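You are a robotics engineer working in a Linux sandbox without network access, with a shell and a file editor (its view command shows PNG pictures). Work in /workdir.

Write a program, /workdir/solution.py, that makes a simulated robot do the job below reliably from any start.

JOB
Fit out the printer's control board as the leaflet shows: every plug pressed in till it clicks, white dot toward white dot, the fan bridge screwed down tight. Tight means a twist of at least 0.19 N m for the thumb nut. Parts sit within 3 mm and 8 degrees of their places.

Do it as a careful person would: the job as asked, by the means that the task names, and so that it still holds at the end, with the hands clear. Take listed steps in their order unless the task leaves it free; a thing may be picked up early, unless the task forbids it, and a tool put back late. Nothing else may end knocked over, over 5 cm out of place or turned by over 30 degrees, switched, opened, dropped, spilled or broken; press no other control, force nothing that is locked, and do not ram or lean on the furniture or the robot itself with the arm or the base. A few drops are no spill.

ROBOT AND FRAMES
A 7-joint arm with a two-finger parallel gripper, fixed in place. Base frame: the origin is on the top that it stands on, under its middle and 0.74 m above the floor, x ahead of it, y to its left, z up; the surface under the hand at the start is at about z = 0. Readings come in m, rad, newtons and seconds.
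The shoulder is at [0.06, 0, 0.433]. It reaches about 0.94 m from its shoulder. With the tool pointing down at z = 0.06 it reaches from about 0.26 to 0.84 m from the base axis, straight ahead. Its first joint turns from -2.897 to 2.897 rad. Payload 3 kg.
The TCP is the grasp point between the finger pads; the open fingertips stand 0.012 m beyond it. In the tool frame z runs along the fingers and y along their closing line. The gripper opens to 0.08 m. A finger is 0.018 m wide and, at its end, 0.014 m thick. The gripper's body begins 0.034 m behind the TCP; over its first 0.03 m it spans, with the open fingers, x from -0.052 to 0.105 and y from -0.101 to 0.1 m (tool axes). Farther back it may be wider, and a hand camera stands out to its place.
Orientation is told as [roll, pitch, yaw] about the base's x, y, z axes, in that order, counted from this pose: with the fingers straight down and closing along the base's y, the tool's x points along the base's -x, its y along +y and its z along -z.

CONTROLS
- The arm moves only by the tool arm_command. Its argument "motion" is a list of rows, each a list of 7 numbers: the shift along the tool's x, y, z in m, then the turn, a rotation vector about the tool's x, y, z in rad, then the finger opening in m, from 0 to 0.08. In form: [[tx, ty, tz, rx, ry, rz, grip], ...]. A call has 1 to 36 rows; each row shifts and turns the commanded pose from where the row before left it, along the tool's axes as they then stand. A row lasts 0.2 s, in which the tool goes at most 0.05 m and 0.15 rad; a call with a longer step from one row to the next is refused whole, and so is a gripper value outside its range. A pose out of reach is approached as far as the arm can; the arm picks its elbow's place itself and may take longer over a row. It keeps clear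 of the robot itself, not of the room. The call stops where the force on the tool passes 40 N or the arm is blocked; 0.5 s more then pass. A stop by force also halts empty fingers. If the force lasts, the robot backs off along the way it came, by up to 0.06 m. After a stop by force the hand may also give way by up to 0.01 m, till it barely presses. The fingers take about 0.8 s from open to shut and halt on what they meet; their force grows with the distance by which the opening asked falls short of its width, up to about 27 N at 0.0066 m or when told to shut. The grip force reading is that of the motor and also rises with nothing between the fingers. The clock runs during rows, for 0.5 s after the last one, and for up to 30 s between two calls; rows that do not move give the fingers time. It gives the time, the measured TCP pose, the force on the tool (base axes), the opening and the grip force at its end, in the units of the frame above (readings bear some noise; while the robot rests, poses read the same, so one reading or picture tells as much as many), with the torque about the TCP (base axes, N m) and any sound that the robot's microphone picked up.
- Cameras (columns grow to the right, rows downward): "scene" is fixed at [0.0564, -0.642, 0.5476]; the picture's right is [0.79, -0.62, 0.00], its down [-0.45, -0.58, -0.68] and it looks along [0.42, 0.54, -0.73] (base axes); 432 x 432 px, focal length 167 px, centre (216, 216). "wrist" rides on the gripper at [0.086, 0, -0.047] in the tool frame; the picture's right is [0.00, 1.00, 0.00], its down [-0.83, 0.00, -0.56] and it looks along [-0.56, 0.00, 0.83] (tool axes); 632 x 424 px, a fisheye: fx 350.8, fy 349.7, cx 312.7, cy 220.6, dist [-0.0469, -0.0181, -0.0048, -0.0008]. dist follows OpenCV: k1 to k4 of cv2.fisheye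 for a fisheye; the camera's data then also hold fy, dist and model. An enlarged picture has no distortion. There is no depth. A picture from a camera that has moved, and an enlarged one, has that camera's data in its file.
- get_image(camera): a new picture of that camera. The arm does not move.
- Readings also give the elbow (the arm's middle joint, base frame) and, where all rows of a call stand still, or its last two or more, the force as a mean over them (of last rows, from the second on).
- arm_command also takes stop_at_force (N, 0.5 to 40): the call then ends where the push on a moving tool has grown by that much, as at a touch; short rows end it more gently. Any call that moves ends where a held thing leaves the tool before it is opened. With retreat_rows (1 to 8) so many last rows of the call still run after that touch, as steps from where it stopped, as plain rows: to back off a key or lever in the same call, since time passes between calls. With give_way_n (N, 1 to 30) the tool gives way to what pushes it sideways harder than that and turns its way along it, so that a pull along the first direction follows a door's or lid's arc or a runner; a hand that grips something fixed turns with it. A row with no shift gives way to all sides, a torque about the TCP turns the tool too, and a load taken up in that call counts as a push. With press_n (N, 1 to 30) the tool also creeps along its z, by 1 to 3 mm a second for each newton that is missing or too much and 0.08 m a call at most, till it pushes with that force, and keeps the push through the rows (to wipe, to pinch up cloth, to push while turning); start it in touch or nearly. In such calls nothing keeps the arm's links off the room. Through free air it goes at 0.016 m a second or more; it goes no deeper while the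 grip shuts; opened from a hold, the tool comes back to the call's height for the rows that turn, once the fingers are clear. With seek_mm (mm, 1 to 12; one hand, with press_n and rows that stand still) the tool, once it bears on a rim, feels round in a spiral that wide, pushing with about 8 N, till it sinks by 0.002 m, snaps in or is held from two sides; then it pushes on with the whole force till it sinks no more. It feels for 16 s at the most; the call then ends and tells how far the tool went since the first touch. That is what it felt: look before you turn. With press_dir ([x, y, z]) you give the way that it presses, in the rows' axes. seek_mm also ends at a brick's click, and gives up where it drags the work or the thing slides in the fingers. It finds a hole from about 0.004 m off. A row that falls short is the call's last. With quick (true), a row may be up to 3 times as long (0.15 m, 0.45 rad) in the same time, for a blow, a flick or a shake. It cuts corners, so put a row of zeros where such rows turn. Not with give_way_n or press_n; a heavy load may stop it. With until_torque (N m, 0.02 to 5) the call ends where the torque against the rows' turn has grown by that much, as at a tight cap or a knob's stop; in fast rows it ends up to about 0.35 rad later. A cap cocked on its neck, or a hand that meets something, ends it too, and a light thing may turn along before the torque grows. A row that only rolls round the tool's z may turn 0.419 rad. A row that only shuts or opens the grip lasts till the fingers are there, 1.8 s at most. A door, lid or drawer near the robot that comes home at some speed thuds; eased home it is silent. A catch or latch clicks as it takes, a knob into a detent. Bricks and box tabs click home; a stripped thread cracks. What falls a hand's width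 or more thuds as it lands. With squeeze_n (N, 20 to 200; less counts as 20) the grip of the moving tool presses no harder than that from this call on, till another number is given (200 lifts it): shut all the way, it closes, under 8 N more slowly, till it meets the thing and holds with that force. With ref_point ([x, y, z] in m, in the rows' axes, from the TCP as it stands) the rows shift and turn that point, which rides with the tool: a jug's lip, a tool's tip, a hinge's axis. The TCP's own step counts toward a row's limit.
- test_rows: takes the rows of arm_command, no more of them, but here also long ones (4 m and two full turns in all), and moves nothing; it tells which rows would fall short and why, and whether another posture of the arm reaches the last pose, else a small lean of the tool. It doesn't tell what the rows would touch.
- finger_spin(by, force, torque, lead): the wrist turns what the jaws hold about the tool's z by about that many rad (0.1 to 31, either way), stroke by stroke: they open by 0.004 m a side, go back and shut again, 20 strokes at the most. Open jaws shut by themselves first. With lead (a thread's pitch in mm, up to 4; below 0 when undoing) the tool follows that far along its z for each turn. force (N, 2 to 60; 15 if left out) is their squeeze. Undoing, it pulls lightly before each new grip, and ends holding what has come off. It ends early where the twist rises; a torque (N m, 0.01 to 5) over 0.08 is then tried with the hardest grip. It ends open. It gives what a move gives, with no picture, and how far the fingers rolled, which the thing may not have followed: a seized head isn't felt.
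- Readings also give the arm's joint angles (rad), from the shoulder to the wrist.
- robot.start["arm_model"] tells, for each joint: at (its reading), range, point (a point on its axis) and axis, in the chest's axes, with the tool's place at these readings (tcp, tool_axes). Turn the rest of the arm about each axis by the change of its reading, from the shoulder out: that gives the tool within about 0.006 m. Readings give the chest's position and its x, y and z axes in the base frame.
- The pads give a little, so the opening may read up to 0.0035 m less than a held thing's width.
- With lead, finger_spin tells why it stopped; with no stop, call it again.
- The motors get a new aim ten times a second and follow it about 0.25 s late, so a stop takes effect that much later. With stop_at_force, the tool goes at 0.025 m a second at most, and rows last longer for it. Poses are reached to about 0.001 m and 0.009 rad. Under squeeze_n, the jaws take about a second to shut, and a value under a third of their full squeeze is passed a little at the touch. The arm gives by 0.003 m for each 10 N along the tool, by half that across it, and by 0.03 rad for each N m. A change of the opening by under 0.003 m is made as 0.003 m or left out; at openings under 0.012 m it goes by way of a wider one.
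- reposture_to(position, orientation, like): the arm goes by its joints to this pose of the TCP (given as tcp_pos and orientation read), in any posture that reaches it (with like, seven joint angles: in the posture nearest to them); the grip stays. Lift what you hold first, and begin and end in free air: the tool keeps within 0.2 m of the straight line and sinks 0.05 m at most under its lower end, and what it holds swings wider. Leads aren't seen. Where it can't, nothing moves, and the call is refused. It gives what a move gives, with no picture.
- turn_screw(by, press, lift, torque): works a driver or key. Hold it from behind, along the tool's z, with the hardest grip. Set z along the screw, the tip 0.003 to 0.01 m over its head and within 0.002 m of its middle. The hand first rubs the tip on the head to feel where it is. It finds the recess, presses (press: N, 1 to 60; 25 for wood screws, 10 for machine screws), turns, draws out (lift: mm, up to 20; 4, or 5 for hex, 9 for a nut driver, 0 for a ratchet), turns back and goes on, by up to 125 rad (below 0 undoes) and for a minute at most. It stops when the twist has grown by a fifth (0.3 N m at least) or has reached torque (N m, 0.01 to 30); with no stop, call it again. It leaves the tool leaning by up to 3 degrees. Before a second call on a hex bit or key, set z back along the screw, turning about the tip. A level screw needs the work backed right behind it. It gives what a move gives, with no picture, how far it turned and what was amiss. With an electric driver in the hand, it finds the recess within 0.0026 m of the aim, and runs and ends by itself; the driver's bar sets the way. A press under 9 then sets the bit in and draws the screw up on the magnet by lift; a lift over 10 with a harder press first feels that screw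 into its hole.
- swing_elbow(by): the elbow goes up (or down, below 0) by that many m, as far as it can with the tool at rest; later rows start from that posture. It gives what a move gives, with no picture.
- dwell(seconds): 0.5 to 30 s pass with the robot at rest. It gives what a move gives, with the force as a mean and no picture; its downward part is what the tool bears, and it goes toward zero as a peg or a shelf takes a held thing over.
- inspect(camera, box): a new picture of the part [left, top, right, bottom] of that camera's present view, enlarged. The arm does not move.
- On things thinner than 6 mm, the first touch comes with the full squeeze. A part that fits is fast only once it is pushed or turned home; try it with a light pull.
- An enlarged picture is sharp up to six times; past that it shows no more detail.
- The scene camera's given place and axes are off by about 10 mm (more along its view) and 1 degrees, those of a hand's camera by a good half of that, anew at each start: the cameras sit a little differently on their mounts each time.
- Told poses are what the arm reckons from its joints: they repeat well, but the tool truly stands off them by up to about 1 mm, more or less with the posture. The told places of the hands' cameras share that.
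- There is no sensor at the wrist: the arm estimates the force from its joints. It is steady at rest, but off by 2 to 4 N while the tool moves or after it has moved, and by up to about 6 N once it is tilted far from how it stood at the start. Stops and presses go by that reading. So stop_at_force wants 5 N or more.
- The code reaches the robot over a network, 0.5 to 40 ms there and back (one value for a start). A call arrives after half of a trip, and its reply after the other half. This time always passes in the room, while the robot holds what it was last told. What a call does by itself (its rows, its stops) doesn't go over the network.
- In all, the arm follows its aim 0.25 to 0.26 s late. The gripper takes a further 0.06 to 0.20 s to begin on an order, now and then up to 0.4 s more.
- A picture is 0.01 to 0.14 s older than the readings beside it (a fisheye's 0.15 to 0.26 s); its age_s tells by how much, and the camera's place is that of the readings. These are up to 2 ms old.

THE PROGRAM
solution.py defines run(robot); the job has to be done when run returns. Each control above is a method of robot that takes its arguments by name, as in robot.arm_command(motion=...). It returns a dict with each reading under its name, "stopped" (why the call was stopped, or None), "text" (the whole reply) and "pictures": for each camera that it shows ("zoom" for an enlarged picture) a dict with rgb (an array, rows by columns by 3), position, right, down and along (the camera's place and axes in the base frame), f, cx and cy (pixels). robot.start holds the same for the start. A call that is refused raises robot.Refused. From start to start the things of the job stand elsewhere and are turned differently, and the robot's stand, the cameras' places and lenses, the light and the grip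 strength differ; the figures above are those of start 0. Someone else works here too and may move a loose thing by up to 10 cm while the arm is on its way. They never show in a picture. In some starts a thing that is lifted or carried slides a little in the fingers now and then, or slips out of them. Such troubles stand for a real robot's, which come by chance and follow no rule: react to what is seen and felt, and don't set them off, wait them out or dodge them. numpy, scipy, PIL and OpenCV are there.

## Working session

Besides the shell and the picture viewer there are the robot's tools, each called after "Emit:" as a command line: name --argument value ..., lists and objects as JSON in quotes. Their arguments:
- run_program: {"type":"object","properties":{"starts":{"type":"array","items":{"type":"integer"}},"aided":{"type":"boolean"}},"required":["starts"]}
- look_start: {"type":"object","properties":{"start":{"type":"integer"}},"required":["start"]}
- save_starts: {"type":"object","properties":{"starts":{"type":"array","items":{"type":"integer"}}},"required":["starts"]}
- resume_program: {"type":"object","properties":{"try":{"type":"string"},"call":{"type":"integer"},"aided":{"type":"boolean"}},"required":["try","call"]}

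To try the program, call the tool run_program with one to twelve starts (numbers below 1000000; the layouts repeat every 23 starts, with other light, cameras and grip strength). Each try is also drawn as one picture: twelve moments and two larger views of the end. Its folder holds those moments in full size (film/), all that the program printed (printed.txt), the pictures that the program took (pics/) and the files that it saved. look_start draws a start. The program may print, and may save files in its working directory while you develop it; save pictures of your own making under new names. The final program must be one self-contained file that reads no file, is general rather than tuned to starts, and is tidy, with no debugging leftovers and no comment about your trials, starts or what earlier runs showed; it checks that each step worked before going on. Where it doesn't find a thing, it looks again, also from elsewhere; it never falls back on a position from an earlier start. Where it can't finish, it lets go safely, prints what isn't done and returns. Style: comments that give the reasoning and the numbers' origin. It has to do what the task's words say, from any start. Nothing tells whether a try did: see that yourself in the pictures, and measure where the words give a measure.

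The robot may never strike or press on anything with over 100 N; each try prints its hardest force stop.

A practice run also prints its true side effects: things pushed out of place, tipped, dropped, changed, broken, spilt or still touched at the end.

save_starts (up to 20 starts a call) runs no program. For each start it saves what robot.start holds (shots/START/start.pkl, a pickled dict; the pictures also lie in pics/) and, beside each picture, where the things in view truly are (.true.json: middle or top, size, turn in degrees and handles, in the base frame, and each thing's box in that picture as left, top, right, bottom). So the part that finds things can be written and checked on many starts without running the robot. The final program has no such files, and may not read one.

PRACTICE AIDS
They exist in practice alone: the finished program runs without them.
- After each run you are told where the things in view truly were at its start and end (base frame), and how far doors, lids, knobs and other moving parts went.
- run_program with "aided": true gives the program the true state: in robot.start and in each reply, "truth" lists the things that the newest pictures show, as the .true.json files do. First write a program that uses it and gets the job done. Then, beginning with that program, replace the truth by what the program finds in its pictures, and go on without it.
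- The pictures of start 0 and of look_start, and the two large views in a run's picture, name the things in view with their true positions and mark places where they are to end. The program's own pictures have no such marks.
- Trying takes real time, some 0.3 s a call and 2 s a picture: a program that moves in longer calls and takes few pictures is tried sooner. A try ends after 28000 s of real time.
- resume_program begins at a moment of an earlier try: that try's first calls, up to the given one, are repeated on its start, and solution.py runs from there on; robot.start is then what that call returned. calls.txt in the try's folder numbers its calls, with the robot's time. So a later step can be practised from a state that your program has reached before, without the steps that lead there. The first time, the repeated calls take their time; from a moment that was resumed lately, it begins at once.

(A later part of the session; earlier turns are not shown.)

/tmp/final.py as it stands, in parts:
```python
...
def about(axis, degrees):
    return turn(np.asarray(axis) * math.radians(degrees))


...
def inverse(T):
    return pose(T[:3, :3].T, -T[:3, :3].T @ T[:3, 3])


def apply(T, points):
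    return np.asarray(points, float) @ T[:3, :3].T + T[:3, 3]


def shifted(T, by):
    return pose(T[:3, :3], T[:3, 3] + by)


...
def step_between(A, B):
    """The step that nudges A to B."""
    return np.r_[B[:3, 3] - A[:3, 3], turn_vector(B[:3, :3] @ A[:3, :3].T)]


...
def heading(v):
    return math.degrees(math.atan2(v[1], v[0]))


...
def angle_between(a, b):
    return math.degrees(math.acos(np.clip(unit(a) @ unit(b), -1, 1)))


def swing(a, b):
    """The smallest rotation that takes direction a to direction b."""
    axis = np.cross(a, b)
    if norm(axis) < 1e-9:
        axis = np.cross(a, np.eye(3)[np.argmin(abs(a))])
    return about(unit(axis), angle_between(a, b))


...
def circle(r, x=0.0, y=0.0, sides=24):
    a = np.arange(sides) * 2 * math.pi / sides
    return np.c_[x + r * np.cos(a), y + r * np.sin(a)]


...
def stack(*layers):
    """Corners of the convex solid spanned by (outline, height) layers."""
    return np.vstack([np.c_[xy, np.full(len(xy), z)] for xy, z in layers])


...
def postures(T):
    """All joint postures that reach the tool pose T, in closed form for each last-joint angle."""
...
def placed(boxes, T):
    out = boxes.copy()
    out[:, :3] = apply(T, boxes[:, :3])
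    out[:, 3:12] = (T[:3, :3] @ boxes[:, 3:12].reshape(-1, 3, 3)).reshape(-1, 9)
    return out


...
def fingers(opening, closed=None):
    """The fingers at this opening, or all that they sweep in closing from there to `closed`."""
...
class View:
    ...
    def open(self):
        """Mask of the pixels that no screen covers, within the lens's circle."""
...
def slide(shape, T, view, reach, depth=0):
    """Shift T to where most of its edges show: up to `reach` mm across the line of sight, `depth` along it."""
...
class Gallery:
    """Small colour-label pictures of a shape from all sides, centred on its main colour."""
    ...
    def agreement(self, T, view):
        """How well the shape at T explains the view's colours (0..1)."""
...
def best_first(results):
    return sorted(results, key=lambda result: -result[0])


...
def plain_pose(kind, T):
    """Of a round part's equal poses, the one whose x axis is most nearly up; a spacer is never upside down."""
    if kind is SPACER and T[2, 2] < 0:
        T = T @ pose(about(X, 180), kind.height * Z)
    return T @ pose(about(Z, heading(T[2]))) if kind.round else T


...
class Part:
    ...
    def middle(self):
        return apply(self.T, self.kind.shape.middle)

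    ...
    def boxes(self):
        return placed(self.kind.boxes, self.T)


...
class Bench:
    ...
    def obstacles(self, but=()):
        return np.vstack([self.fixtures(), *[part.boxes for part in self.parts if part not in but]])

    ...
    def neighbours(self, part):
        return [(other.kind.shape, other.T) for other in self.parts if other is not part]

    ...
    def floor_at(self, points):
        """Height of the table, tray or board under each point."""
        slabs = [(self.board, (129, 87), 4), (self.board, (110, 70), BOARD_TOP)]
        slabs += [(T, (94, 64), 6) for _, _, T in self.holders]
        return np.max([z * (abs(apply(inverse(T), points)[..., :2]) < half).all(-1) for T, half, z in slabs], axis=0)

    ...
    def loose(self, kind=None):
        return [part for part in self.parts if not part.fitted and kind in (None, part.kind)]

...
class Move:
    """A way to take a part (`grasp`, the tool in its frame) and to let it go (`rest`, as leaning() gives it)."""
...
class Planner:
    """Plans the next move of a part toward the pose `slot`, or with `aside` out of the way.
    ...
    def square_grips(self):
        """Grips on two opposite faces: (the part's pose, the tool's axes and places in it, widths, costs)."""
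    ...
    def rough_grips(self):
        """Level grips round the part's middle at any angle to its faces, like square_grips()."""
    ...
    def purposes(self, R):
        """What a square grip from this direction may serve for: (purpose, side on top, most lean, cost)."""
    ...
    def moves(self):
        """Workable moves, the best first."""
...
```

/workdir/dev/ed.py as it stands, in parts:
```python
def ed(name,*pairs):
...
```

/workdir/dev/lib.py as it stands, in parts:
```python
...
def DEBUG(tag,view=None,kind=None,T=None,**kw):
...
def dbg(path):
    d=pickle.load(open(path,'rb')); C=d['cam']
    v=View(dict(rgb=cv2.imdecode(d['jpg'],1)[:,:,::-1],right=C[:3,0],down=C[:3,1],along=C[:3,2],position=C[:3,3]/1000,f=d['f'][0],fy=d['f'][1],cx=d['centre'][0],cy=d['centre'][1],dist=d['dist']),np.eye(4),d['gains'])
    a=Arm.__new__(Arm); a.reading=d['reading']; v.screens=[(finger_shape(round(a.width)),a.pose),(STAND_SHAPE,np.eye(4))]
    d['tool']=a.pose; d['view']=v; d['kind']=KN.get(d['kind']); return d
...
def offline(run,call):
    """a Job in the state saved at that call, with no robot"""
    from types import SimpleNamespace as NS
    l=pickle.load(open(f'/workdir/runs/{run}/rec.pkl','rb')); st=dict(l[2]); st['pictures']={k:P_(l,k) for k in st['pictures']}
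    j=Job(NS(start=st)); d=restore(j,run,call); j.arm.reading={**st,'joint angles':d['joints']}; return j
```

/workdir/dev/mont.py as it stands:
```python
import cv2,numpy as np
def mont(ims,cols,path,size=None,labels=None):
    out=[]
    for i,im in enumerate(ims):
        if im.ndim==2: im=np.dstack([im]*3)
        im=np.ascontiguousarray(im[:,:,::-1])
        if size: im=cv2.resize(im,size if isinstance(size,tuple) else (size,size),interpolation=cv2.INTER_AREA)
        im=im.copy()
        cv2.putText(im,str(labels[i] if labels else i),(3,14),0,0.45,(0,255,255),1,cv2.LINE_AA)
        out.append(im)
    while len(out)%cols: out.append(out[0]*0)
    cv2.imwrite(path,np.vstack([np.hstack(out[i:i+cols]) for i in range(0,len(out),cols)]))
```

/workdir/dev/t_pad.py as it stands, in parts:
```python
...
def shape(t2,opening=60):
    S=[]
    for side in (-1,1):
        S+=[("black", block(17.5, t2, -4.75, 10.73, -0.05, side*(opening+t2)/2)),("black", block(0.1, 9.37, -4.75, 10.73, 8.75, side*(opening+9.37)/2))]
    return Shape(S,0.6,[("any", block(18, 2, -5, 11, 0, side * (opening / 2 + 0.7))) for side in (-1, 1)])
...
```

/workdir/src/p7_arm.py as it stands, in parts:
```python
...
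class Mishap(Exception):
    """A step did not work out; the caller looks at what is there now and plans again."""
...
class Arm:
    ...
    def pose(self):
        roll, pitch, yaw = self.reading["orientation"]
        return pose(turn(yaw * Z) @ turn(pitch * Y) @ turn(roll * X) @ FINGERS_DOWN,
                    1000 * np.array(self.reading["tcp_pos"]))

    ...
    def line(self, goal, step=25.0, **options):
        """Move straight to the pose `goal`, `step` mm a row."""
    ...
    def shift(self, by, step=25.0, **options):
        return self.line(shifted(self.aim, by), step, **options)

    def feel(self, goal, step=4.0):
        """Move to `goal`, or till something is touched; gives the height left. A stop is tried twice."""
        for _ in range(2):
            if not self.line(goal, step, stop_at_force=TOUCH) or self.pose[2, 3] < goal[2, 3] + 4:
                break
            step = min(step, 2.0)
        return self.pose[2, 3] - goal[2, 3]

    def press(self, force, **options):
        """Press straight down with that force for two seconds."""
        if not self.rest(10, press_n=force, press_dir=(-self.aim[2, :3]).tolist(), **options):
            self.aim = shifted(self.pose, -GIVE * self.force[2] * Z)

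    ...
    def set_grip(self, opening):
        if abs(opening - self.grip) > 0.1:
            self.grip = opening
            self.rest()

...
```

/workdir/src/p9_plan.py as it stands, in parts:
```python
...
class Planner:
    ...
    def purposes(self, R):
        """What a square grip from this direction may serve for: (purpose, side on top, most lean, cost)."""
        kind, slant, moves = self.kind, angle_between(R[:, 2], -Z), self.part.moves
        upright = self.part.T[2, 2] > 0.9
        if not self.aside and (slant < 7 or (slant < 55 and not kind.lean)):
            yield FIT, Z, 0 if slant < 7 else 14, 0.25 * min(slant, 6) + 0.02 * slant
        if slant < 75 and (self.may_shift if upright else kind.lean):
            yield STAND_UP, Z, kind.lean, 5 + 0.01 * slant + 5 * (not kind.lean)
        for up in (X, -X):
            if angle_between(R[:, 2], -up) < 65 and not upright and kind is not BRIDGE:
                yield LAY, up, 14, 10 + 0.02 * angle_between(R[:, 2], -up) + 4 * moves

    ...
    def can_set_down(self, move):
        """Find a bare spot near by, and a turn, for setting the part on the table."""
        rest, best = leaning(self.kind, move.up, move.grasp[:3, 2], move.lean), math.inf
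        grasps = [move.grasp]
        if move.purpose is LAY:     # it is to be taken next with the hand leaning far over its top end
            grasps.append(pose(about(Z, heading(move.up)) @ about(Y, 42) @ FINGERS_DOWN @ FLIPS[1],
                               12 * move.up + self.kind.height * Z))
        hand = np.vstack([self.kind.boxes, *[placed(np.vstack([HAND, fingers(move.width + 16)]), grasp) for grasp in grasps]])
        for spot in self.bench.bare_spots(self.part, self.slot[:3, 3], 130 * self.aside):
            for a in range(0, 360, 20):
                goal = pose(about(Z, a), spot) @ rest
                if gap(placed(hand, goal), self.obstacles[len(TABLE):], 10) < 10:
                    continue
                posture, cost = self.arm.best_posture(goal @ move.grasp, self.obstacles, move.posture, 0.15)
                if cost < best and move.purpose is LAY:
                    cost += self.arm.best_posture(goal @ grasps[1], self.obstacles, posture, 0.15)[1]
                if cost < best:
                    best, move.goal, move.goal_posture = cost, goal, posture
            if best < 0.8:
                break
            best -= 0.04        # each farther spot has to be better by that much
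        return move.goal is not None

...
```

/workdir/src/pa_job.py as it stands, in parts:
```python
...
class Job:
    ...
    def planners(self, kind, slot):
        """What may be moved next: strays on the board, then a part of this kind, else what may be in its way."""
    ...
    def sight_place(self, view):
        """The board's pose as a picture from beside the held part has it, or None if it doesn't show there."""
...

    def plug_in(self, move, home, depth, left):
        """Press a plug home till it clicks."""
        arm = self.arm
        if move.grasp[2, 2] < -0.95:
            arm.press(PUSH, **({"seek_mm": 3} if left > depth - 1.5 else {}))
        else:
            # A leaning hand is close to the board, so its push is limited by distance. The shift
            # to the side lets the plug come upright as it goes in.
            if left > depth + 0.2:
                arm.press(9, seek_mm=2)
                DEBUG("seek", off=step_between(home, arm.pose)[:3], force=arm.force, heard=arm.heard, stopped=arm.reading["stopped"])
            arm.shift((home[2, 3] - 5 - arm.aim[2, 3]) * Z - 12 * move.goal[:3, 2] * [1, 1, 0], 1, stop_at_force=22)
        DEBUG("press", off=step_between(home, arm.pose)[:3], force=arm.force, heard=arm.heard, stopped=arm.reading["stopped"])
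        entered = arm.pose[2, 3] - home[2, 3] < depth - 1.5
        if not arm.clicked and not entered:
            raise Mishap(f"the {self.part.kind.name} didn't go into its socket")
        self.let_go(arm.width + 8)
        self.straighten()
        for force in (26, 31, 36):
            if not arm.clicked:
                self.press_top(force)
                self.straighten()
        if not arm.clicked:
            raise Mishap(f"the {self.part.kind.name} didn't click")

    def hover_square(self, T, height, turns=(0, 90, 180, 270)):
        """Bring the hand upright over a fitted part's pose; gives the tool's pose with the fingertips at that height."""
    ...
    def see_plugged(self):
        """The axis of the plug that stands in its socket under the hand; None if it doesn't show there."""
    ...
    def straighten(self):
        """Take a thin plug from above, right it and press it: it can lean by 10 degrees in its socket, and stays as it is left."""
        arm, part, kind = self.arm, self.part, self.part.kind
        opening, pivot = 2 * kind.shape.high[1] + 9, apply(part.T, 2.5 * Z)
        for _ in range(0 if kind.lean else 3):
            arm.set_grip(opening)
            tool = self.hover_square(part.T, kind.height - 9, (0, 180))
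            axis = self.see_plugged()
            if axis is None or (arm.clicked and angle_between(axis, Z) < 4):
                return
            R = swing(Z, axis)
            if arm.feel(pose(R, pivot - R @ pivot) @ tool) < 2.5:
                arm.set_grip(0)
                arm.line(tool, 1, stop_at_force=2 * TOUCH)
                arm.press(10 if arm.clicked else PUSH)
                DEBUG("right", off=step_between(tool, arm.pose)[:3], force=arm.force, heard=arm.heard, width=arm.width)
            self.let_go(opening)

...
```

```bash
cd /workdir/dev; cat > t_plug.py <<'E'
from lib import *
import re
np.set_printoptions(precision=1,suppress=True,linewidth=200)
import lib; lib.DEBUG=lambda *a,**k:None
rows=[]
for f in sorted(sum([glob.glob(f'/workdir/runs/{r}_*/log.txt') for r in sys.argv[1:]],[])):
    run=f.split('/')[3]; states=sorted(int(os.path.basename(s)[:-4]) for s in glob.glob(f'/workdir/runs/{run}/state/*.pkl')); clicked=False
    for l in open(f):
        if 'heard=' in l: clicked='snap' in l
        m=re.match(r'\[(\d+) c(\d+)\] plugged',l)
        if not m: continue
        d=dbg(f'/workdir/runs/{run}/dbg/{int(m[1]):03d}.pkl'); j=offline(run,max(s for s in states if s<int(m[2]))); b=j.bench
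        kind,place,depth=STEPS[j.done]; view=d['view']; slot=b.board@pose(p=place)
        if slot[:3,0]@d['T'][:3,0]<0: slot=slot@pose(about(Z,180))
        j.part=Part(kind,slot); base=list(view.screens)
        board=j.sight_place(view); ok=board is not None; board=board if ok else b.board
        view.screens=base+[(BOARD,board)]+b.neighbours(j.part)
        S=board@inverse(b.board)@slot; out=[]
        for w,z in ((30,0),(5,0),(100,0)):
            res=[]
            for a in (-6,0,6):
              for up in ((0.3,) if clicked else (1,3)):
                g=S@pose(about(Y,a),up*Z); T,e=fit(kind.shape,g,[view],COARSE+FINE,(g,np.diag([w,w,w if clicked else 1,20,20,2000])))
                res.append((e+Gallery(kind).agreement(T,view),T))
            r,T=best_first(res)[0]; out+=[r,angle_between(T[:3,2],Z)]
        rows.append([d['kw']['true'][0] if d['kw']['true'] else -1,d['kw']['ratings'][0],d['kw']['lean'],*out])
        if max(abs(rows[-1][i]-rows[-1][0]) for i in (2,4))>1.8 or not ok or out[0]<1.1: print(run,m[1],kind.name,clicked,ok,np.array(rows[-1]))
R=np.array(rows); g=(R[:,0]<20)&(R[:,0]>=0)
for i in range(2,R.shape[1],2): print(np.sqrt(np.mean((R[g,i]-R[g,0])**2)),abs(R[g,i]-R[g,0]).max(),R[g,i-1].min(),R[~g,i-1].max())
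E
time python t_plug.py 033 034
```

```text
033_start14 295 red fuse True True [8.  1.7 8.3 1.5 5.2 1.5 5.8 1.5 5.1]
033_start14 297 red fuse True True [1.  1.7 0.9 1.5 3.  1.5 2.5 1.5 3. ]
033_start14 317 yellow fuse True True [8.  1.8 7.6 1.5 4.8 1.6 5.6 1.5 4.7]
033_start26 274 red fuse True True [3.  1.7 2.5 1.6 1.  1.7 1.7 1.6 0.8]
033_start26 299 yellow fuse True True [1.  1.7 1.9 1.4 3.5 1.4 2.9 1.3 3.5]
033_start26 341 wireless module True True [1.  1.2 0.8 1.1 1.3 1.1 1.  1.1 1.3]
033_start26 359 firmware stick True True [2.  1.8 4.3 1.7 4.5 1.7 4.4 1.7 4.5]
033_start26 361 firmware stick True True [0.  1.6 2.1 1.5 2.6 1.6 2.4 1.5 2.6]
033_start30 296 yellow fuse True True [1.  1.7 1.2 1.4 3.4 1.4 2.8 1.4 3.4]
033_start30 365 firmware stick True True [2.  1.7 3.8 1.7 3.4 1.7 3.6 1.7 3.4]
033_start35 238 green plug False True [-1.   1.4  1.2  1.1  0.8  1.1  1.   1.1  0.8]
033_start35 289 red fuse True True [1.  1.7 0.4 1.6 2.9 1.7 2.1 1.6 3. ]
033_start35 313 yellow fuse True True [2.  1.8 2.  1.6 4.7 1.7 3.8 1.6 4.8]
033_start36 267 red fuse True True [1.  1.6 1.4 1.3 3.6 1.4 3.  1.3 3.7]
033_start36 294 yellow fuse False False [13.   1.5 11.5  1.4 12.4  1.5 12.6  1.4 12.7]
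033_start36 296 yellow fuse True True [1.  1.6 1.3 1.3 3.6 1.4 3.  1.3 3.7]
033_start36 338 wireless module True True [2.  1.4 4.  1.4 2.5 1.4 2.4 1.4 2.5]
033_start36 340 wireless module True True [3.  1.4 1.9 1.4 0.6 1.3 0.7 1.4 0.6]
034_start38 329 green plug False True [-1.   1.5  0.8  1.2  0.3  1.2  0.4  1.2  0.2]
034_start38 443 firmware stick True True [0.  1.7 2.  1.7 2.1 1.7 2.  1.7 2.2]
034_start39 298 red fuse True True [6.  1.6 5.9 1.3 1.5 1.4 1.9 1.3 1.4]
034_start39 300 red fuse True True [0.  1.6 0.6 1.3 4.3 1.4 3.5 1.3 4.3]
034_start40 163 gold driver False True [-1.   1.3  2.   1.2  2.4  1.3  2.4  1.2  2.5]
034_start40 349 yellow fuse True True [1.  1.7 1.4 1.3 3.7 1.4 3.2 1.3 3.8]
034_start40 400 wireless module True True [1.  1.5 1.6 1.3 3.4 1.3 2.5 1.3 3.4]
034_start40 418 firmware stick True True [0.  1.6 2.2 1.5 2.  1.5 2.1 1.5 2. ]
034_start41 89 blue driver False True [-1.   1.6  1.9  1.5  2.4  1.5  2.3  1.5  2.4]
034_start41 285 red fuse True True [1.  1.6 0.9 1.4 4.8 1.4 4.2 1.4 4.9]
034_start41 303 yellow fuse True True [2.  1.6 2.1 1.5 4.  1.6 3.2 1.5 4.1]
034_start41 352 wireless module True True [1.  1.2 0.9 1.  2.5 1.  2.  1.  2.5]
034_start41 370 firmware stick True True [3.  1.6 5.1 1.6 5.  1.6 5.1 1.6 5. ]
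034_start41 372 firmware stick True True [0.  1.6 2.3 1.5 2.7 1.5 2.7 1.5 2.7]
034_start42 256 red fuse True True [0.  1.6 0.3 1.4 4.2 1.4 3.7 1.4 4.3]
034_start42 290 yellow fuse True True [5.  1.7 4.8 1.4 7.9 1.5 7.1 1.4 7.9]
034_start42 292 yellow fuse True True [0.  1.7 0.1 1.4 4.2 1.5 3.6 1.4 4.3]
034_start42 334 wireless module True True [6.  1.4 0.9 1.3 3.9 1.3 4.6 1.2 3.7]
034_start42 352 firmware stick False True [117.    0.4   4.8   0.3   3.5   0.3   3.5   0.3   3.5]
034_start42 353 firmware stick False True [117.    0.4   3.6   0.4   3.1   0.4   3.1   0.4   3.1]
034_start42 383 firmware stick False True [4.  1.4 5.4 1.1 1.5 1.1 1.6 1.1 1.5]
034_start42 385 firmware stick False True [7.  1.4 6.4 1.2 3.6 1.2 3.6 1.2 3.6]
034_start42 387 firmware stick False True [118.    0.3   6.1   0.3   3.2   0.3   0.2   0.3   3.2]
034_start42 388 firmware stick False True [118.    0.4   3.6   0.3   3.6   0.3   3.6   0.3   3.6]
034_start42 418 firmware stick False True [104.    0.4   6.3   0.4   3.6   0.4   3.7   0.4   3.6]
034_start42 419 firmware stick False True [104.    0.5   1.    0.4   3.9   0.4   4.    0.4   3.9]
034_start42 441 firmware stick False True [49.   1.3  7.8  1.2  3.8  1.2  3.9  1.2  3.8]
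034_start42 443 firmware stick False True [70.   0.4  5.9  0.4  3.7  0.4  3.8  0.4  3.7]
034_start42 444 firmware stick False True [70.   0.4  5.5  0.4  7.8  0.4  4.2  0.4  7.8]
034_start43 224 green plug False True [-1.   1.3  1.1  1.2  0.6  1.2  0.7  1.2  0.6]
034_start43 318 red fuse True True [6.  1.7 5.6 1.5 8.1 1.5 7.3 1.5 8.2]
034_start43 320 red fuse True True [1.  1.7 0.4 1.4 4.6 1.4 3.9 1.4 4.6]
034_start43 347 yellow fuse True True [5.  1.7 4.6 1.5 7.2 1.6 6.5 1.5 7.3]
034_start43 349 yellow fuse True True [1.  1.7 0.4 1.5 4.4 1.5 3.6 1.5 4.4]
034_start43 422 wireless module True True [3.  1.4 3.  1.2 1.1 1.2 2.  1.2 1.1]
034_start43 440 firmware stick True True [2.  1.6 0.2 1.6 0.7 1.6 0.6 1.6 0.7]
034_start44 316 red fuse False True [12.   1.4  7.3  1.6 12.1  1.6 11.9  1.6 12.1]
034_start44 318 red fuse True True [5.  1.6 5.2 1.4 8.4 1.5 7.7 1.4 8.4]
034_start44 320 red fuse True True [0.  1.6 0.4 1.3 4.6 1.3 4.  1.3 4.7]
034_start44 343 yellow fuse True True [9.  1.7 8.3 1.4 4.  1.5 5.3 1.4 3.9]
034_start44 345 yellow fuse True True [1.  1.7 0.7 1.4 3.3 1.6 2.3 1.4 3.4]
034_start44 396 wireless module True True [1.  1.4 1.3 1.1 3.1 1.2 2.7 1.1 3.1]
034_start44 414 firmware stick True True [3.  1.6 5.3 1.6 5.3 1.6 5.4 1.6 5.3]
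034_start44 416 firmware stick True True [0.  1.6 2.3 1.6 2.5 1.6 2.3 1.6 2.5]
034_start45 276 red fuse True True [5.  1.6 5.3 1.4 8.5 1.5 7.8 1.4 8.6]
034_start45 367 firmware stick True True [3.  1.6 2.5 1.6 4.9 1.6 5.  1.6 4.9]
034_start69 333 red fuse True True [5.  1.7 5.4 1.3 0.2 1.4 0.8 1.3 0.2]
034_start69 335 red fuse True True [0.  1.7 0.2 1.4 3.8 1.4 3.2 1.4 3.8]
034_start69 362 yellow fuse True True [1.  1.7 1.  1.5 4.3 1.5 3.6 1.5 4.4]
034_start69 404 wireless module True True [2.  1.4 1.6 1.4 3.9 1.4 3.9 1.4 3.9]
1.1821922751923897 5.092279434413741 1.17292367251042 1.5988618323577632
2.291285970565369 5.047209041079698 0.9643468780163249 1.4687117506577827
1.910000094809788 4.248539469614656 0.9970327640630819 1.4930837940278903
2.3265086895827882 5.089183578803009 0.9616302699913863 1.4590078728532814
real	1m16.034s
user	1m15.536s
sys	0m0.443s
```

```bash
cd /workdir/dev; cat ed.py; cat t_plan.py; grep -n "find_socket\|may_shift" ../src/*.py; sed -n '/^def plain_pose/,/^def /p' ../src/p6_find.py
```

```text
def ed(name,*pairs):
    import glob
    p=glob.glob(f'/workdir/src/{name}*.py')[0]; s=open(p).read()
    for a,b in zip(pairs[::2],pairs[1::2]):
        if isinstance(a,tuple):
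            i=s.index(a[0]); j=s.index(a[1],i) if a[1] else len(s); s=s[:i]+b+s[j:]
        else:
            assert s.count(a)==1,(s.count(a),a); s=s.replace(a,b)
    open(p,'w').write(s)
from t_rec import *
R=pickle.load(open('rec_all.pkl','rb'))
def world(r):
    b=bench_of(r); a=Arm.__new__(Arm); a.reading={'joint angles':b.q,'width':.06}; a.grip=60; a.load=np.zeros((0,16)); b.arm=a; a.obstacles=b.obstacles
    b.bare=np.zeros(len(WORK_AREA)); b.failed_grips=[]
    for f in sorted(glob.glob(r+'/dbg/*.pkl')):
        if pickle.load(open(f,'rb'))['tag']=='wide': b.note_bare_table(b.annotated(dbg(f)['view']))
    for f,_,kn,p,res,_ in R:
        if not f.startswith(r+'/'): continue
        kn=max(res,key=lambda n:res[n][0]); k=KN[kn]; T=res[kn][1]
        if k in(RADIO,STICK): continue
        T=b.settled(k,T,pickle.load(open(f,'rb'))['cam'][:3,3],12); P=Part(k,T)
        if k.round: P.T=pose(p=P.middle*[1,1,0]+b.floor_at(P.middle)*Z)
        if all(norm(P.middle-q.middle)>15 for q in b.parts): b.parts.append(P)
    H=b.holders[1][2]; b.parts+=[Part(RADIO,H@pose(p=(70,35,6))),Part(STICK,H@pose(p=(46,-35,6)))]
    for t in b.truth:
        if t['name']=='fan bridge': b.parts.append(Part(BRIDGE,pose(about(Z,t['yaw']),np.array(t['centre'])*[1000,1000,0])))
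    return b
def slot_of(b,k,i):
    S=[(x,y,SEAT) for q,x,y,*_ in SOCKETS if q is k] or {SPACER:[(-96,35,0),(96,35,0)],BRIDGE:[(0,35,34)],NUT:[(-96,35,45),(96,35,45)]}[k]
    return b.board@pose(p=S[min(i,len(S)-1)])
def sim(r):
    b=world(r); out=f"{r.split('start')[1]} n={len(b.parts)}: "; tt=time.time(); det=[]
    j=Job.__new__(Job); j.bench=b; j.arm=b.arm; j.part=None
    for k0,place,depth in STEPS:
        if not b.loose(k0): continue
        out+=' '+k0.name[:3]+':'; slot=b.board@pose(p=place)
        for step in range(8):
            m=None
            for pl in j.planners(k0,slot):
                m=next(pl.moves(),None)
                if m: break
            if m is None: P=b.loose(k0)[0]; out+=f'NONE(r={norm((P.middle-SHOULDER)[:2]):.0f},p={P.middle.round()},up={P.T[2,:3]})'; break
            P=j.part=pl.part; k=P.kind
            out+=(f'({k.name[:3]})' if pl.aside else '')+f'{"X" if m.purpose is SHIFT else m.purpose[0]}{m.lean or ""}'+(f'[{m.cost:.0f}]' if m.cost-{FIT:0,STAND_UP:5,LAY:10,SHIFT:14}[m.purpose]>(11 if k in(RED,YELLOW) else 5.5) else '')
            det.append(f'{k.name} {m.purpose} cost {m.cost:.1f} lean {m.lean} w {m.width:.1f} open {m.opening:.0f} tcp {m.grasp[:3,3]} slant {angle_between(m.grasp[:3,2],-Z):.0f} up@pick {m.tool[2,:3]} z {m.tool[2,3]:.1f} strain {strain(m.posture):.1f} {strain(m.goal_posture):.1f}')
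            if m.purpose is FIT: break
            P.T=pose(swing(m.goal[:3,:3]@m.up,Z)@m.goal[:3,:3],m.goal[:3,3]); P.T[2,3]-=apply(P.T,k.shape.corners)[:,2].min(); P.moves+=1
        P.T=slot; P.fitted=True
    return out+f'  t={time.time()-tt:.0f}',det
if __name__=='__main__':
    if len(sys.argv)>1:
        o,d=sim(RUNS[int(sys.argv[1])]); print(o); print('\n'.join(d))
    else:
        with Pool(2) as P:
            for o,d in P.imap(sim,RUNS): print(o,flush=True)
../src/p9_plan.py:71:        self.may_shift = aside or not part.moves or slack > 0   # once in the open, a part gains little by another place
../src/p9_plan.py:120:        if slant < 75 and (self.may_shift if upright else kind.lean):
../src/p9_plan.py:129:        if self.may_shift:
def plain_pose(kind, T):
    """Of a round part's equal poses, the one whose x axis is most nearly up; a spacer is never upside down."""
    if kind is SPACER and T[2, 2] < 0:
        T = T @ pose(about(X, 180), kind.height * Z)
    return T @ pose(about(Z, heading(T[2]))) if kind.round else T


def grounded(kind, T, eye, floor):
```

```bash
cd /workdir/dev; cat > /tmp/e1.py <<'E'
import sys; sys.path.insert(0,'/workdir/dev')
from ed import ed
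ed('pa',
('    def plug_in(self','        DEBUG("press"'),
'''    def find_socket(self, home, depth, left):
        """Tap round with a thin plug that has missed its socket, off whose narrow rim a spiral would slide."""
        arm, shifts = self.arm, [(1.5, 0), (-1.5, 0), (0.7, 1.5), (-0.7, -1.5), (2.5, -1), (-2.5, 1)]
        # In the socket it sticks part way; beside it, it goes down to the board.
        while not arm.clicked and not -SEAT / 2 < left < 2.6 + depth / 2:
            if not shifts:
                raise Mishap(f"the {self.part.kind.name} didn't find its socket")
            there = shifted(home, self.bench.board[:3, :2] @ shifts.pop(0))
            arm.shift((depth + 7 - left) * Z)
            arm.line(shifted(there, (depth + 3) * Z))
            left = arm.feel(shifted(there, -2 * Z), 1.5) - 2
            DEBUG("tap", left=left, off=step_between(home, arm.pose)[:3], force=arm.force, heard=arm.heard)

    def plug_in(self, move, home, depth, left):
        """Press a plug home till it clicks."""
        arm, thin = self.arm, not self.part.kind.lean
        if thin:
            self.find_socket(home, depth, left)
        if move.grasp[2, 2] < -0.95:
            arm.press(PUSH, **({"seek_mm": 3} if left > depth - 2 and not thin else {}))
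        else:
            # A leaning hand is close to the board, so its push is limited by distance. The shift
            # to the side lets the plug come upright as it goes in.
            arm.shift((home[2, 3] - 5 - arm.aim[2, 3]) * Z - 12 * move.goal[:3, 2] * [1, 1, 0], 1, stop_at_force=22)
''',
('        """Take a thin plug from above','            axis = self.see_plugged()\n            if axis is None or (arm'),
'''        """Look at a plug, and right and press it if need be: it can lean by 10 degrees in its socket, and stays so."""
        arm, part, kind = self.arm, self.part, self.part.kind
        opening, pivot = 2 * kind.shape.high[1] + 9, apply(part.T, 2.5 * Z)
        for _ in range(3):
            arm.set_grip(opening)
            tool = self.hover_square(part.T @ pose(p=kind.boxes[-1, 1] * Y), kind.height - 9, (0, 180))
''')
ed('p9',
'''        upright = self.part.T[2, 2] > 0.9
''','''        upright, side_up = self.part.T[2, 2] > 0.9, self.part.T[2, :3]
''',
'''            if angle_between(R[:, 2], -up) < 65 and not upright and kind is not BRIDGE:
''','''            if angle_between(R[:, 2], -up) < 65 and not upright and kind is not BRIDGE and (self.may_shift or side_up @ up < 0.9):
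''',
'''                               12 * move.up + self.kind.height * Z))
''','''                               12 * move.up + self.kind.height * Z))
        if move.purpose is STAND_UP:
            grasps += [pose(FINGERS_DOWN @ flip, (self.kind.height - 4) * Z) for flip in FLIPS]
''',
'''self.slot[:3, 3], 130 * self.aside):''','''self.slot[:3, 3], 130 * (self.aside or self.part.moves > 2)):''')
E
python /tmp/e1.py; cat > t_fuzz.py <<'E'
"""t_fuzz.py N [seed0]: a wanted part dropped at a random place in a saved state; plans only"""
from lib import *
import lib
from multiprocessing import Pool
from scipy.spatial import ConvexHull
np.set_printoptions(precision=2,suppress=True,linewidth=200)
STATES=sorted(glob.glob('/workdir/runs/03[34]_*/state/*.pkl')+glob.glob('/workdir/runs/025_*/state/*.pkl'))
@functools.cache
def rests(k):
    P=np.vstack([k.shape.corners]+([stack((circle(7),0))] if k is NUT else [])); H=ConvexHull(P); out={}
    v=k.boxes[:,12:15].prod(1); com=(k.boxes[:,:3]*v[:,None]).sum(0)/v.sum()
    for s,e in zip(H.simplices,H.equations):
        q=com-(e[:3]@com+e[3])*e[:3]; w=np.linalg.lstsq(np.vstack([P[s].T,np.ones(3)]),np.r_[q,1],rcond=None)[0]
        on=P[abs(P@e[:3]+e[3])<.01]; R=swing(Z,e[:3]); h=ConvexHull((on-q)@R[:,:2]); m=(-h.equations[:,2]).min()/abs(e[:3]@com+e[3])
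        if w.min()>-1e-6 and m>0.1: out[tuple((-e[:3]).round(2))]=(-e[:3],min(m,1.5))
    return list(out.values()),P
def drop(k,rng,b,xy):
    L,P=rests(k); w=np.array([m for _,m in L]); up=L[rng.choice(len(L),p=w/w.sum())][0]
    T=pose(about(Z,rng.uniform(0,360))@swing(up,Z)); T[:2,3]=xy-apply(T,k.shape.middle)[:2]
    pts=apply(T,np.vstack([P,k.shape.points])); T[2,3]-=(pts[:,2]-b.floor_at(pts)).min(); return plain_pose(k,T)
def case(seed):
    rng=np.random.default_rng(seed)
    while True:
        f=STATES[rng.integers(len(STATES))]; j=offline(f.split('/')[3],int(os.path.basename(f)[:-4])); b=j.bench
        if j.done<18 and b.loose(STEPS[j.done][0]): break
    k,place,depth=STEPS[j.done]; slot=b.board@pose(p=place); P=b.loose(k)[0]; a=P.middle; b.failed_grips=[]; j.arm.grip=60
    for _ in range(500):
        xy=(a+rng.choice([0,rng.uniform(),rng.uniform()])*(slot[:3,3]-a))[:2]+rng.normal(size=2)*(10 if k is BRIDGE else 35)
        P.T=drop(k,rng,b,xy)
        if gap(P.boxes,b.obstacles(but=[P])[1:])>-0.5 and (k is not BRIDGE or P.T[2,2]>0.9): break
    P.moves=0; return j,P,slot,f
def sim(seed):
    j,P,slot,f=case(seed); b=j.bench; k0=P.kind; t=time.time()
    out=f"{seed} {f.split('/')[3][1:]} {k0.name[:9]} base{P.middle.round().astype(int)} board{apply(inverse(b.board),P.middle)[:2].round().astype(int)} up{P.T[2,:3].round(1)}: "; ok=False
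    for step in range(8):
        m=None
        for pl in j.planners(k0,slot):
            m=next(pl.moves(),None)
            if m: break
        if m is None: out+=f'NONE r={norm((P.middle-SHOULDER)[:2]):.0f}'; break
        Q=j.part=pl.part; k=Q.kind
        out+=(f'({k.name[:3]})' if pl.aside else '')+f'{m.purpose}{m.lean or ""}[{m.cost:.0f}]{"s"*int(pl.slack/1.5)} '
        if m.purpose is FIT: ok=True; break
        up=m.goal[:3,:3].T@Z; up=max(rests(k)[0],key=lambda r:r[0]@m.up)[0] if not k.round else m.up
        Q.T=pose(swing(m.goal[:3,:3]@up,Z)@m.goal[:3,:3],m.goal[:3,3]); Q.T[2,3]-=apply(Q.T,k.shape.corners)[:,2].min(); Q.moves+=1; Q.T=plain_pose(k,Q.T)
    return ok,step,out+f' t={time.time()-t:.0f}'
if __name__=='__main__':
    s0=int(sys.argv[2]) if len(sys.argv)>2 else 0; n=0
    with Pool(2) as Pl:
        for ok,step,o in Pl.imap(sim,range(s0,s0+int(sys.argv[1])) if ',' not in sys.argv[1] else eval(sys.argv[1])):
            n+=not ok
            if not ok or step>2 or os.environ.get('V'): print('  ' if ok else '!!',o,flush=True)
    print('fails',n)
E
export OMP_NUM_THREADS=1; time timeout 560 python t_fuzz.py 200
```

```text
!! 23 25_start14 green plu base[127  64   8] board[ 264 -258] up[0. 1. 0.]: NONE r=93 t=11
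   33 34_start44 blue driv base[ -56 -313   11] board[-138 -306] up[ 0.   0.9 -0.3]: shift[16] lay13[21] stand4[8] fit[1]  t=1
!! 50 34_start42 blue driv base[227 105  16] board[-272  -45] up[ 0.  -0.9 -0.4]: shift[17] shift[17]s shift3[17]s shift3[17]s shift2[16]s shift3[17]s shift2[16]s shift3[17]s  t=4
   59 34_start42 gold driv base[457 296  11] board[-41 145] up[ 0.  0. -1.]: shift[17] shift[16]s shift[16]s shift[16]s shift1[16]s lay5[34] stand3[8] fit[0]  t=4
   76 33_start36 blue driv base[686 187  20] board[-117   52] up[ 0.  -0.9 -0.4]: shift[17] lay[11] stand4[8] fit[1]  t=1
!! 94 25_start25 blue driv base[ 223 -115   10] board[-212 -123] up[ 0.  -0.9 -0.4]: shift[18] shift[17]s shift[17]s shift[17]s shift[16]s shift[16]s shift[17]s shift[17]s  t=4
!! 105 25_start33 blue driv base[ 212 -108   16] board[-343   12] up[ 0.  -0.9 -0.4]: shift[18] shift[17]s shift[16]s shift[17]s shift[16]s shift[16]s shift3[17]s shift3[17]s  t=4
   115 34_start38 gold driv base[659 157  21] board[-77  56] up[ 0.  0. -1.]: shift[18] lay5[18] stand4[8] fit[1]  t=1
!! 133 33_start31 gold driv base[250 -60  16] board[-233  -65] up[ 0.  -0.9 -0.4]: shift[18] shift[16]s shift[16]s shift[16]s shift3[16]s shift3[16]s shift3[16]s shift3[16]s  t=4
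!! 137 33_start30 wireless  base[ 402 -794    7] board[345 151] up[-1.  0.  0.]: NONE r=864 t=11
fails 6
real	1m21.696s
user	2m40.748s
sys	0m0.547s
```

```bash
cd /workdir/dev; cat > /tmp/e1.py <<'E'
import sys; sys.path.insert(0,'/workdir/dev')
from ed import ed
ed('p9',
('    def purposes(self','        for (T, R, places, widths, costs), purposes in uses'),
'''    def purposes(self, R, square):
        """What a grip from this direction may serve for: (purpose, side on top, most lean, cost)."""
        kind, slant, on_top = self.kind, angle_between(R[:, 2], -Z), self.part.T[2, :3]
        upright = on_top[2] > 0.9
        if square and not self.aside and (slant < 7 or (slant < 55 and not kind.lean)):
            yield FIT, Z, 0 if slant < 7 else 14, 0.25 * min(slant, 6) + 0.02 * slant
        if square and slant < 75 and (self.may_shift if upright else kind.lean):
            yield STAND_UP, Z, kind.lean, 5 + 0.01 * slant + 5 * (not kind.lean)
        if not square and self.may_shift:
            yield SHIFT, on_top, 14, 11 + 4 * self.part.moves
        for up in () if upright or kind is BRIDGE or abs(R[0, 1]) > 0.12 else (X, -X):
            if angle_between(R[:, 2], -up) < 75 and (on_top @ up < 0.9 or square and self.may_shift):
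                yield LAY, up, 24, 10 + 0.02 * angle_between(R[:, 2], -up) + 4 * self.part.moves

    def candidates(self):
        """Lists of moves, one for each direction and purpose, that keep the hand above the ground."""
        uses = [(grip, self.purposes(grip[1], True)) for grip in self.square_grips()]
        uses += [(grip, self.purposes(grip[1], False)) for grip in self.rough_grips()]
''')
E
python /tmp/e1.py;  export OMP_NUM_THREADS=1; time timeout 570 python t_fuzz.py 900
```

```text
!! 23 25_start14 green plu base[127  64   8] board[ 264 -258] up[0. 1. 0.]: NONE r=93 t=11
   50 34_start42 blue driv base[227 105  16] board[-272  -45] up[ 0.  -0.9 -0.4]: shift[17] lay20[31] stand3[8] fit[1]  t=1
   59 34_start42 gold driv base[457 296  11] board[-41 145] up[ 0.  0. -1.]: shift[17] shift[20]s shift[24]s shift[28]s shift1[32]s lay5[34] stand3[8] fit[0]  t=7
   76 33_start36 blue driv base[686 187  20] board[-117   52] up[ 0.  -0.9 -0.4]: shift[17] lay9[27] stand4[8] fit[1]  t=1
   94 25_start25 blue driv base[ 223 -115   10] board[-212 -123] up[ 0.  -0.9 -0.4]: shift[18] lay23[24] stand4[8] fit[1]  t=1
   105 25_start33 blue driv base[ 212 -108   16] board[-343   12] up[ 0.  -0.9 -0.4]: shift[18] lay23[25] stand4[8] fit[1]  t=1
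   133 33_start31 gold driv base[250 -60  16] board[-233  -65] up[ 0.  -0.9 -0.4]: shift[18] lay23[25] stand4[8] fit[0]  t=1
!! 137 33_start30 wireless  base[ 402 -794    7] board[345 151] up[-1.  0.  0.]: NONE r=864 t=11
   143 34_start45 blue driv base[323  80  10] board[-178 -119] up[ 0.  -0.9 -0.4]: shift[17] lay19[30] stand3[7] fit[1]  t=1
   210 25_start32 blue driv base[456  53  15] board[-44 -98] up[ 0.   0.9 -0.3]: shift[16] lay20[20] stand4[8] fit[1]  t=1
!! 247 34_start41 green plu base[902 267   8] board[402 -32] up[1. 0. 0.]: NONE r=884 t=14
   249 34_start40 blue driv base[561 478  10] board[-135 -241] up[ 0.  -0.9 -0.4]: shift[16] lay17[25] stand3[8] fit[0]  t=1
   289 34_start38 blue driv base[758 169  11] board[-155  119] up[ 0.   0.9 -0.3]: shift[16] lay21[21] stand4[8] fit[1]  t=1
   290 33_start14 blue driv base[871 165  11] board[-331  201] up[ 0.  0. -1.]: shift[22] lay6[18] stand3[8] fit[0]  t=2
   317 25_start31 blue driv base[341 125  10] board[-298  131] up[ 0.  -0.9 -0.4]: shift[17] lay18[28] stand3[7] fit[1]  t=1
!! 319 34_start44 wireless  base[ 262 -870    3] board[420  11] up[1. 0. 0.]: NONE r=893 t=10
   334 34_start38 gold driv base[715 244  10] board[-178   35] up[ 0.  -0.9 -0.4]: shift[18] lay20[27] stand4[8] fit[1]  t=1
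   335 25_start28 blue driv base[634 581  10] board[-309 -214] up[ 0.  -0.9 -0.4]: shift[17] lay23[25] stand3[7] fit[1]  t=1
!! 353 34_start42 blue driv base[124  30  11] board[-376 -119] up[ 0.  0. -1.]: NONE r=70 t=13
!! 357 34_start38 blue driv base[897 249  10] board[-310  161] up[ 0.  -0.9 -0.4]: NONE r=873 t=12
   363 25_start26 gold driv base[367 302  20] board[-32   2] up[ 0.  -0.9 -0.4]: shift[17] lay23[24] stand4[8] fit[0]  t=1
   381 34_start41 blue driv base[418 383  14] board[-83  83] up[ 0.  -0.9 -0.4]: shift[18] lay15[27] stand3[7] fit[1]  t=1
!! 413 25_start33 blue driv base[131  52  11] board[-503  -69] up[-0.  0.  1.]: NONE r=88 t=15
   428 25_start33 gold driv base[ 183 -430   20] board[-21 -17] up[ 0.  -0.9 -0.4]: shift[16] lay19[28] stand4[8] fit[0]  t=1
   469 25_start14 blue driv base[842 150  10] board[-300  191] up[ 0.  -0.9 -0.4]: shift[21] lay18[27] stand4[8] fit[1]  t=2
   477 34_start38 blue driv base[689 168  20] board[-106   70] up[ 0.  -0.9 -0.4]: shift3[17] lay23[25] stand3[8] fit[1]  t=1
!! 480 34_start41 thumb nut base[269 476  12] board[-232  175] up[ 1. -0.  0.]: NONE r=520 t=13
!! 485 34_start45 green plu base[949 -62   8] board[ 447 -266] up[-1.  0.  0.]: NONE r=891 t=12
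   499 34_start42 gold driv base[417 260  11] board[-82 110] up[ 0.   0.9 -0.3]: shift[17] lay15[29] stand3[8] fit[1]  t=1
   508 33_start31 blue driv base[478 -81  20] board[-55  80] up[ 0.   0.9 -0.3]: shift[17] lay20[20] stand6[8] fit[1]  t=1
!! 555 33_start14 green plu base[126 -29  11] board[ 331 -192] up[-0.  0.  1.]: NONE r=72 t=15
   581 33_start35 blue driv base[749  84  11] board[-200   65] up[ 0.   0.9 -0.3]: shift[17] lay[12] stand3[7] fit[1]  t=2
   592 25_start47 gold driv base[271 457  10] board[-229  157] up[ 0.  -0.9 -0.4]: shift[16] lay23[24] stand3[7] fit[1]  t=1
   616 33_start14 blue driv base[613  31  10] board[-54 112] up[ 0.  -0.9 -0.4]: shift[17] lay24[27] stand3[8] fit[0]  t=1
   639 34_start44 blue driv base[  48 -375   10] board[ -76 -201] up[ 0.  -0.9 -0.4]: shift[17] lay23[24] stand3[8] fit[1]  t=1
!! 656 25_start14 green plu base[135  25   8] board[ 286 -224] up[1. 0. 0.]: NONE r=79 t=15
!! 670 25_start34 yellow fu base[ 849 -346   10] board[344 105] up[ 0.  0. -1.]: NONE r=862 t=13
!! 704 34_start38 fan bridg base[499 188  17] board[ 14 -79] up[-0.  0.  1.]: NONE r=477 t=7
   721 33_start36 blue driv base[757 192  10] board[-170   99] up[ 0.  -0.9 -0.4]: shift[17] lay23[25] stand4[8] fit[1]  t=1
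   746 34_start27 blue driv base[ 445 -172   20] board[-15 -58] up[ 0.  -0.9 -0.4]: shift[18] lay23[24] stand3[7] fit[1]  t=1
   783 34_start45 blue driv base[237 -79  11] board[-265 -277] up[ 0.  0. -1.]: shift[17] lay8[18] stand3[8] fit[1]  t=1
   805 25_start33 blue driv base[171 -27  10] board[-425  -29] up[ 0.  -0.9 -0.4]: shift1[22] lay23[25] stand4[8] fit[1]  t=2
   810 25_start28 blue driv base[588 481  10] board[-206 -176] up[ 0.  -0.9 -0.4]: shift[17] lay23[24] stand3[7] fit[1]  t=1
   835 34_start39 blue driv base[601 177  10] board[-150   -1] up[ 0.  -0.9 -0.4]: shift[17] lay23[25] stand4[8] fit[1]  t=1
!! 844 33_start14 blue driv base[813  79  13] board[-229  220] up[ 0.  -0.9  0.4]: NONE r=757 t=15
!! 859 25_start14 green plu base[123  -1  11] board[ 313 -215] up[-0.  0.  1.]: NONE r=63 t=15
   870 34_start45 blue driv base[332   1  10] board[-170 -198] up[ 0.  -0.9 -0.4]: shift[17] lay23[26] stand3[7] fit[1]  t=1
   880 34_start41 blue driv base[222 417  10] board[-279  116] up[ 0.  -0.9 -0.4]: shift[20] lay23[25] stand3[7] fit[1]  t=1
fails 15
real	6m40.442s
user	13m12.843s
sys	0m0.880s
```

```bash
cd /workdir/dev; cat > t_a.py <<'E'
from lib import *
import collections
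np.set_printoptions(precision=1,suppress=True,linewidth=200)
j=offline('033_start31',284); b=j.bench; kind,place,depth=STEPS[j.done]
P=b.loose(kind)[0]; slot=b.board@pose(p=place); print(P.middle,P.T[:3,2],[(p.kind.name,p.middle) for p in b.loose() if norm(p.middle-P.middle)<150], b.holders[0][2][:3,3], apply(inverse(b.holders[0][2]),P.middle))
pl=Planner(b,P,slot,slack=1.5); rows=[]
for costs,(purpose, up, limit, T, R, places, widths) in pl.candidates():
    if purpose is not SHIFT: continue
    W=T[:3,:3]@R
    if W[0,2]>-0.3: continue
    i=apply(T,places)[:,0].argmax(); tool=T@pose(R,places[i])
    g=[gap(placed(HAND,shifted(tool,h*Z)),STAND) for h in (0,30,60)]; o=gap(placed(OUTRIGGERS,tool),TRUNK)
    m=Move(purpose,up,T,pose(R,places[i]),widths[i],0,0)
    rest=np.vstack([placed(bx,H) for _,bx,H in b.holders])
    rows.append([min(g),*g,o,gap(placed(OUTRIGGERS,shifted(tool,68*Z)),TRUNK),gap(placed(np.vstack([HAND,fingers(widths[i]+6)]),tool),rest),len(postures(tool)),heading(W[:,1]),*(W[2]*100),*tool[:3,3]])
rows=np.array(rows); print(rows[np.argsort(-rows[:,0])[:12]]); r=rows[rows[:,7]>0]; print(r[np.argsort(-r[:,1])[:12]])
E
python t_a.py
```

```text
[158.3 -62.7   8.1] [-0.6 -0.8 -0.1] [('gold driver', array([158.3, -62.7,   8.1]))] [256.9 -15.4  -0. ] [ -37.3 -102.8    8.1]
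[[ 10.3  10.3  11.7  11.7  11.7  11.7  -1.3  68.   90.   74.3  -0.  -66.9 175.7 -62.4  15.7]
 [ 10.   10.   17.7  17.7  17.7  17.7  -0.9  67.   84.   74.3  -0.  -66.9 175.6 -64.3  15.7]
 [ 10.   10.   10.3  10.3  10.3  10.3  -5.4  68.   96.   74.3  -0.  -66.9 175.6 -60.6  15.7]
 [  9.7   9.7  19.7  20.4  22.6  22.6  -0.9  64.   78.   74.3  -0.  -66.9 175.3 -66.1  15.7]
 [  9.4   9.4  12.6  15.2  25.   25.   -0.9  63.   72.   74.3  -0.  -66.9 174.9 -67.9  15.7]
 [  9.1   9.1   9.1   9.1   9.1   9.1  -5.4  69.  102.   74.3  -0.  -66.9 175.2 -58.7  15.7]
 [  6.    6.    7.6   7.6   7.6   7.6   0.2  67.   84.   66.9  -0.  -74.3 176.2 -64.4  16.1]
 [  5.8   5.8  12.5  12.5  12.5  12.5   0.2  63.   78.   66.9  -0.  -74.3 175.9 -66.3  16.1]
 [  5.7   5.7   9.1  13.3  16.1  16.1   0.8  62.   72.   66.9  -0.  -74.3 175.4 -68.1  16.1]
 [  5.5   9.1   5.5  10.   25.   25.   -0.9  63.   66.   74.3  -0.  -66.9 174.2 -69.7  15.7]
 [  5.1   5.1  11.1  21.1  21.1  21.1  -7.7  85.  -90.  -58.8   0.  -80.9 173.7 -62.4  19.1]
 [  4.    4.1   4.    4.9   4.9   4.9   1.5  86.   72.   58.8  -0.  -80.9 174.6 -67.8  17.9]]
[[ 10.3  10.3  11.7  11.7  11.7  11.7  -1.3  68.   90.   74.3  -0.  -66.9 175.7 -62.4  15.7]
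 [ 10.   10.   17.7  17.7  17.7  17.7  -0.9  67.   84.   74.3  -0.  -66.9 175.6 -64.3  15.7]
 [ 10.   10.   10.3  10.3  10.3  10.3  -5.4  68.   96.   74.3  -0.  -66.9 175.6 -60.6  15.7]
 [  9.7   9.7  19.7  20.4  22.6  22.6  -0.9  64.   78.   74.3  -0.  -66.9 175.3 -66.1  15.7]
 [  9.4   9.4  12.6  15.2  25.   25.   -0.9  63.   72.   74.3  -0.  -66.9 174.9 -67.9  15.7]
 [  9.1   9.1   9.1   9.1   9.1   9.1  -5.4  69.  102.   74.3  -0.  -66.9 175.2 -58.7  15.7]
 [  5.5   9.1   5.5  10.   25.   25.   -0.9  63.   66.   74.3  -0.  -66.9 174.2 -69.7  15.7]
 [ -1.3   8.8  -1.3   4.9  25.   25.   -0.8  64.   60.   74.3  -0.  -66.9 173.4 -71.4  15.7]
 [  0.8   8.    0.8   6.4   8.    8.   -5.4  69.  108.   74.3  -0.  -66.9 174.7 -56.8  15.7]
 [  6.    6.    7.6   7.6   7.6   7.6   0.2  67.   84.   66.9  -0.  -74.3 176.2 -64.4  16.1]
 [  5.8   5.8  12.5  12.5  12.5  12.5   0.2  63.   78.   66.9  -0.  -74.3 175.9 -66.3  16.1]
 [  5.7   5.7   9.1  13.3  16.1  16.1   0.8  62.   72.   66.9  -0.  -74.3 175.4 -68.1  16.1]]
```

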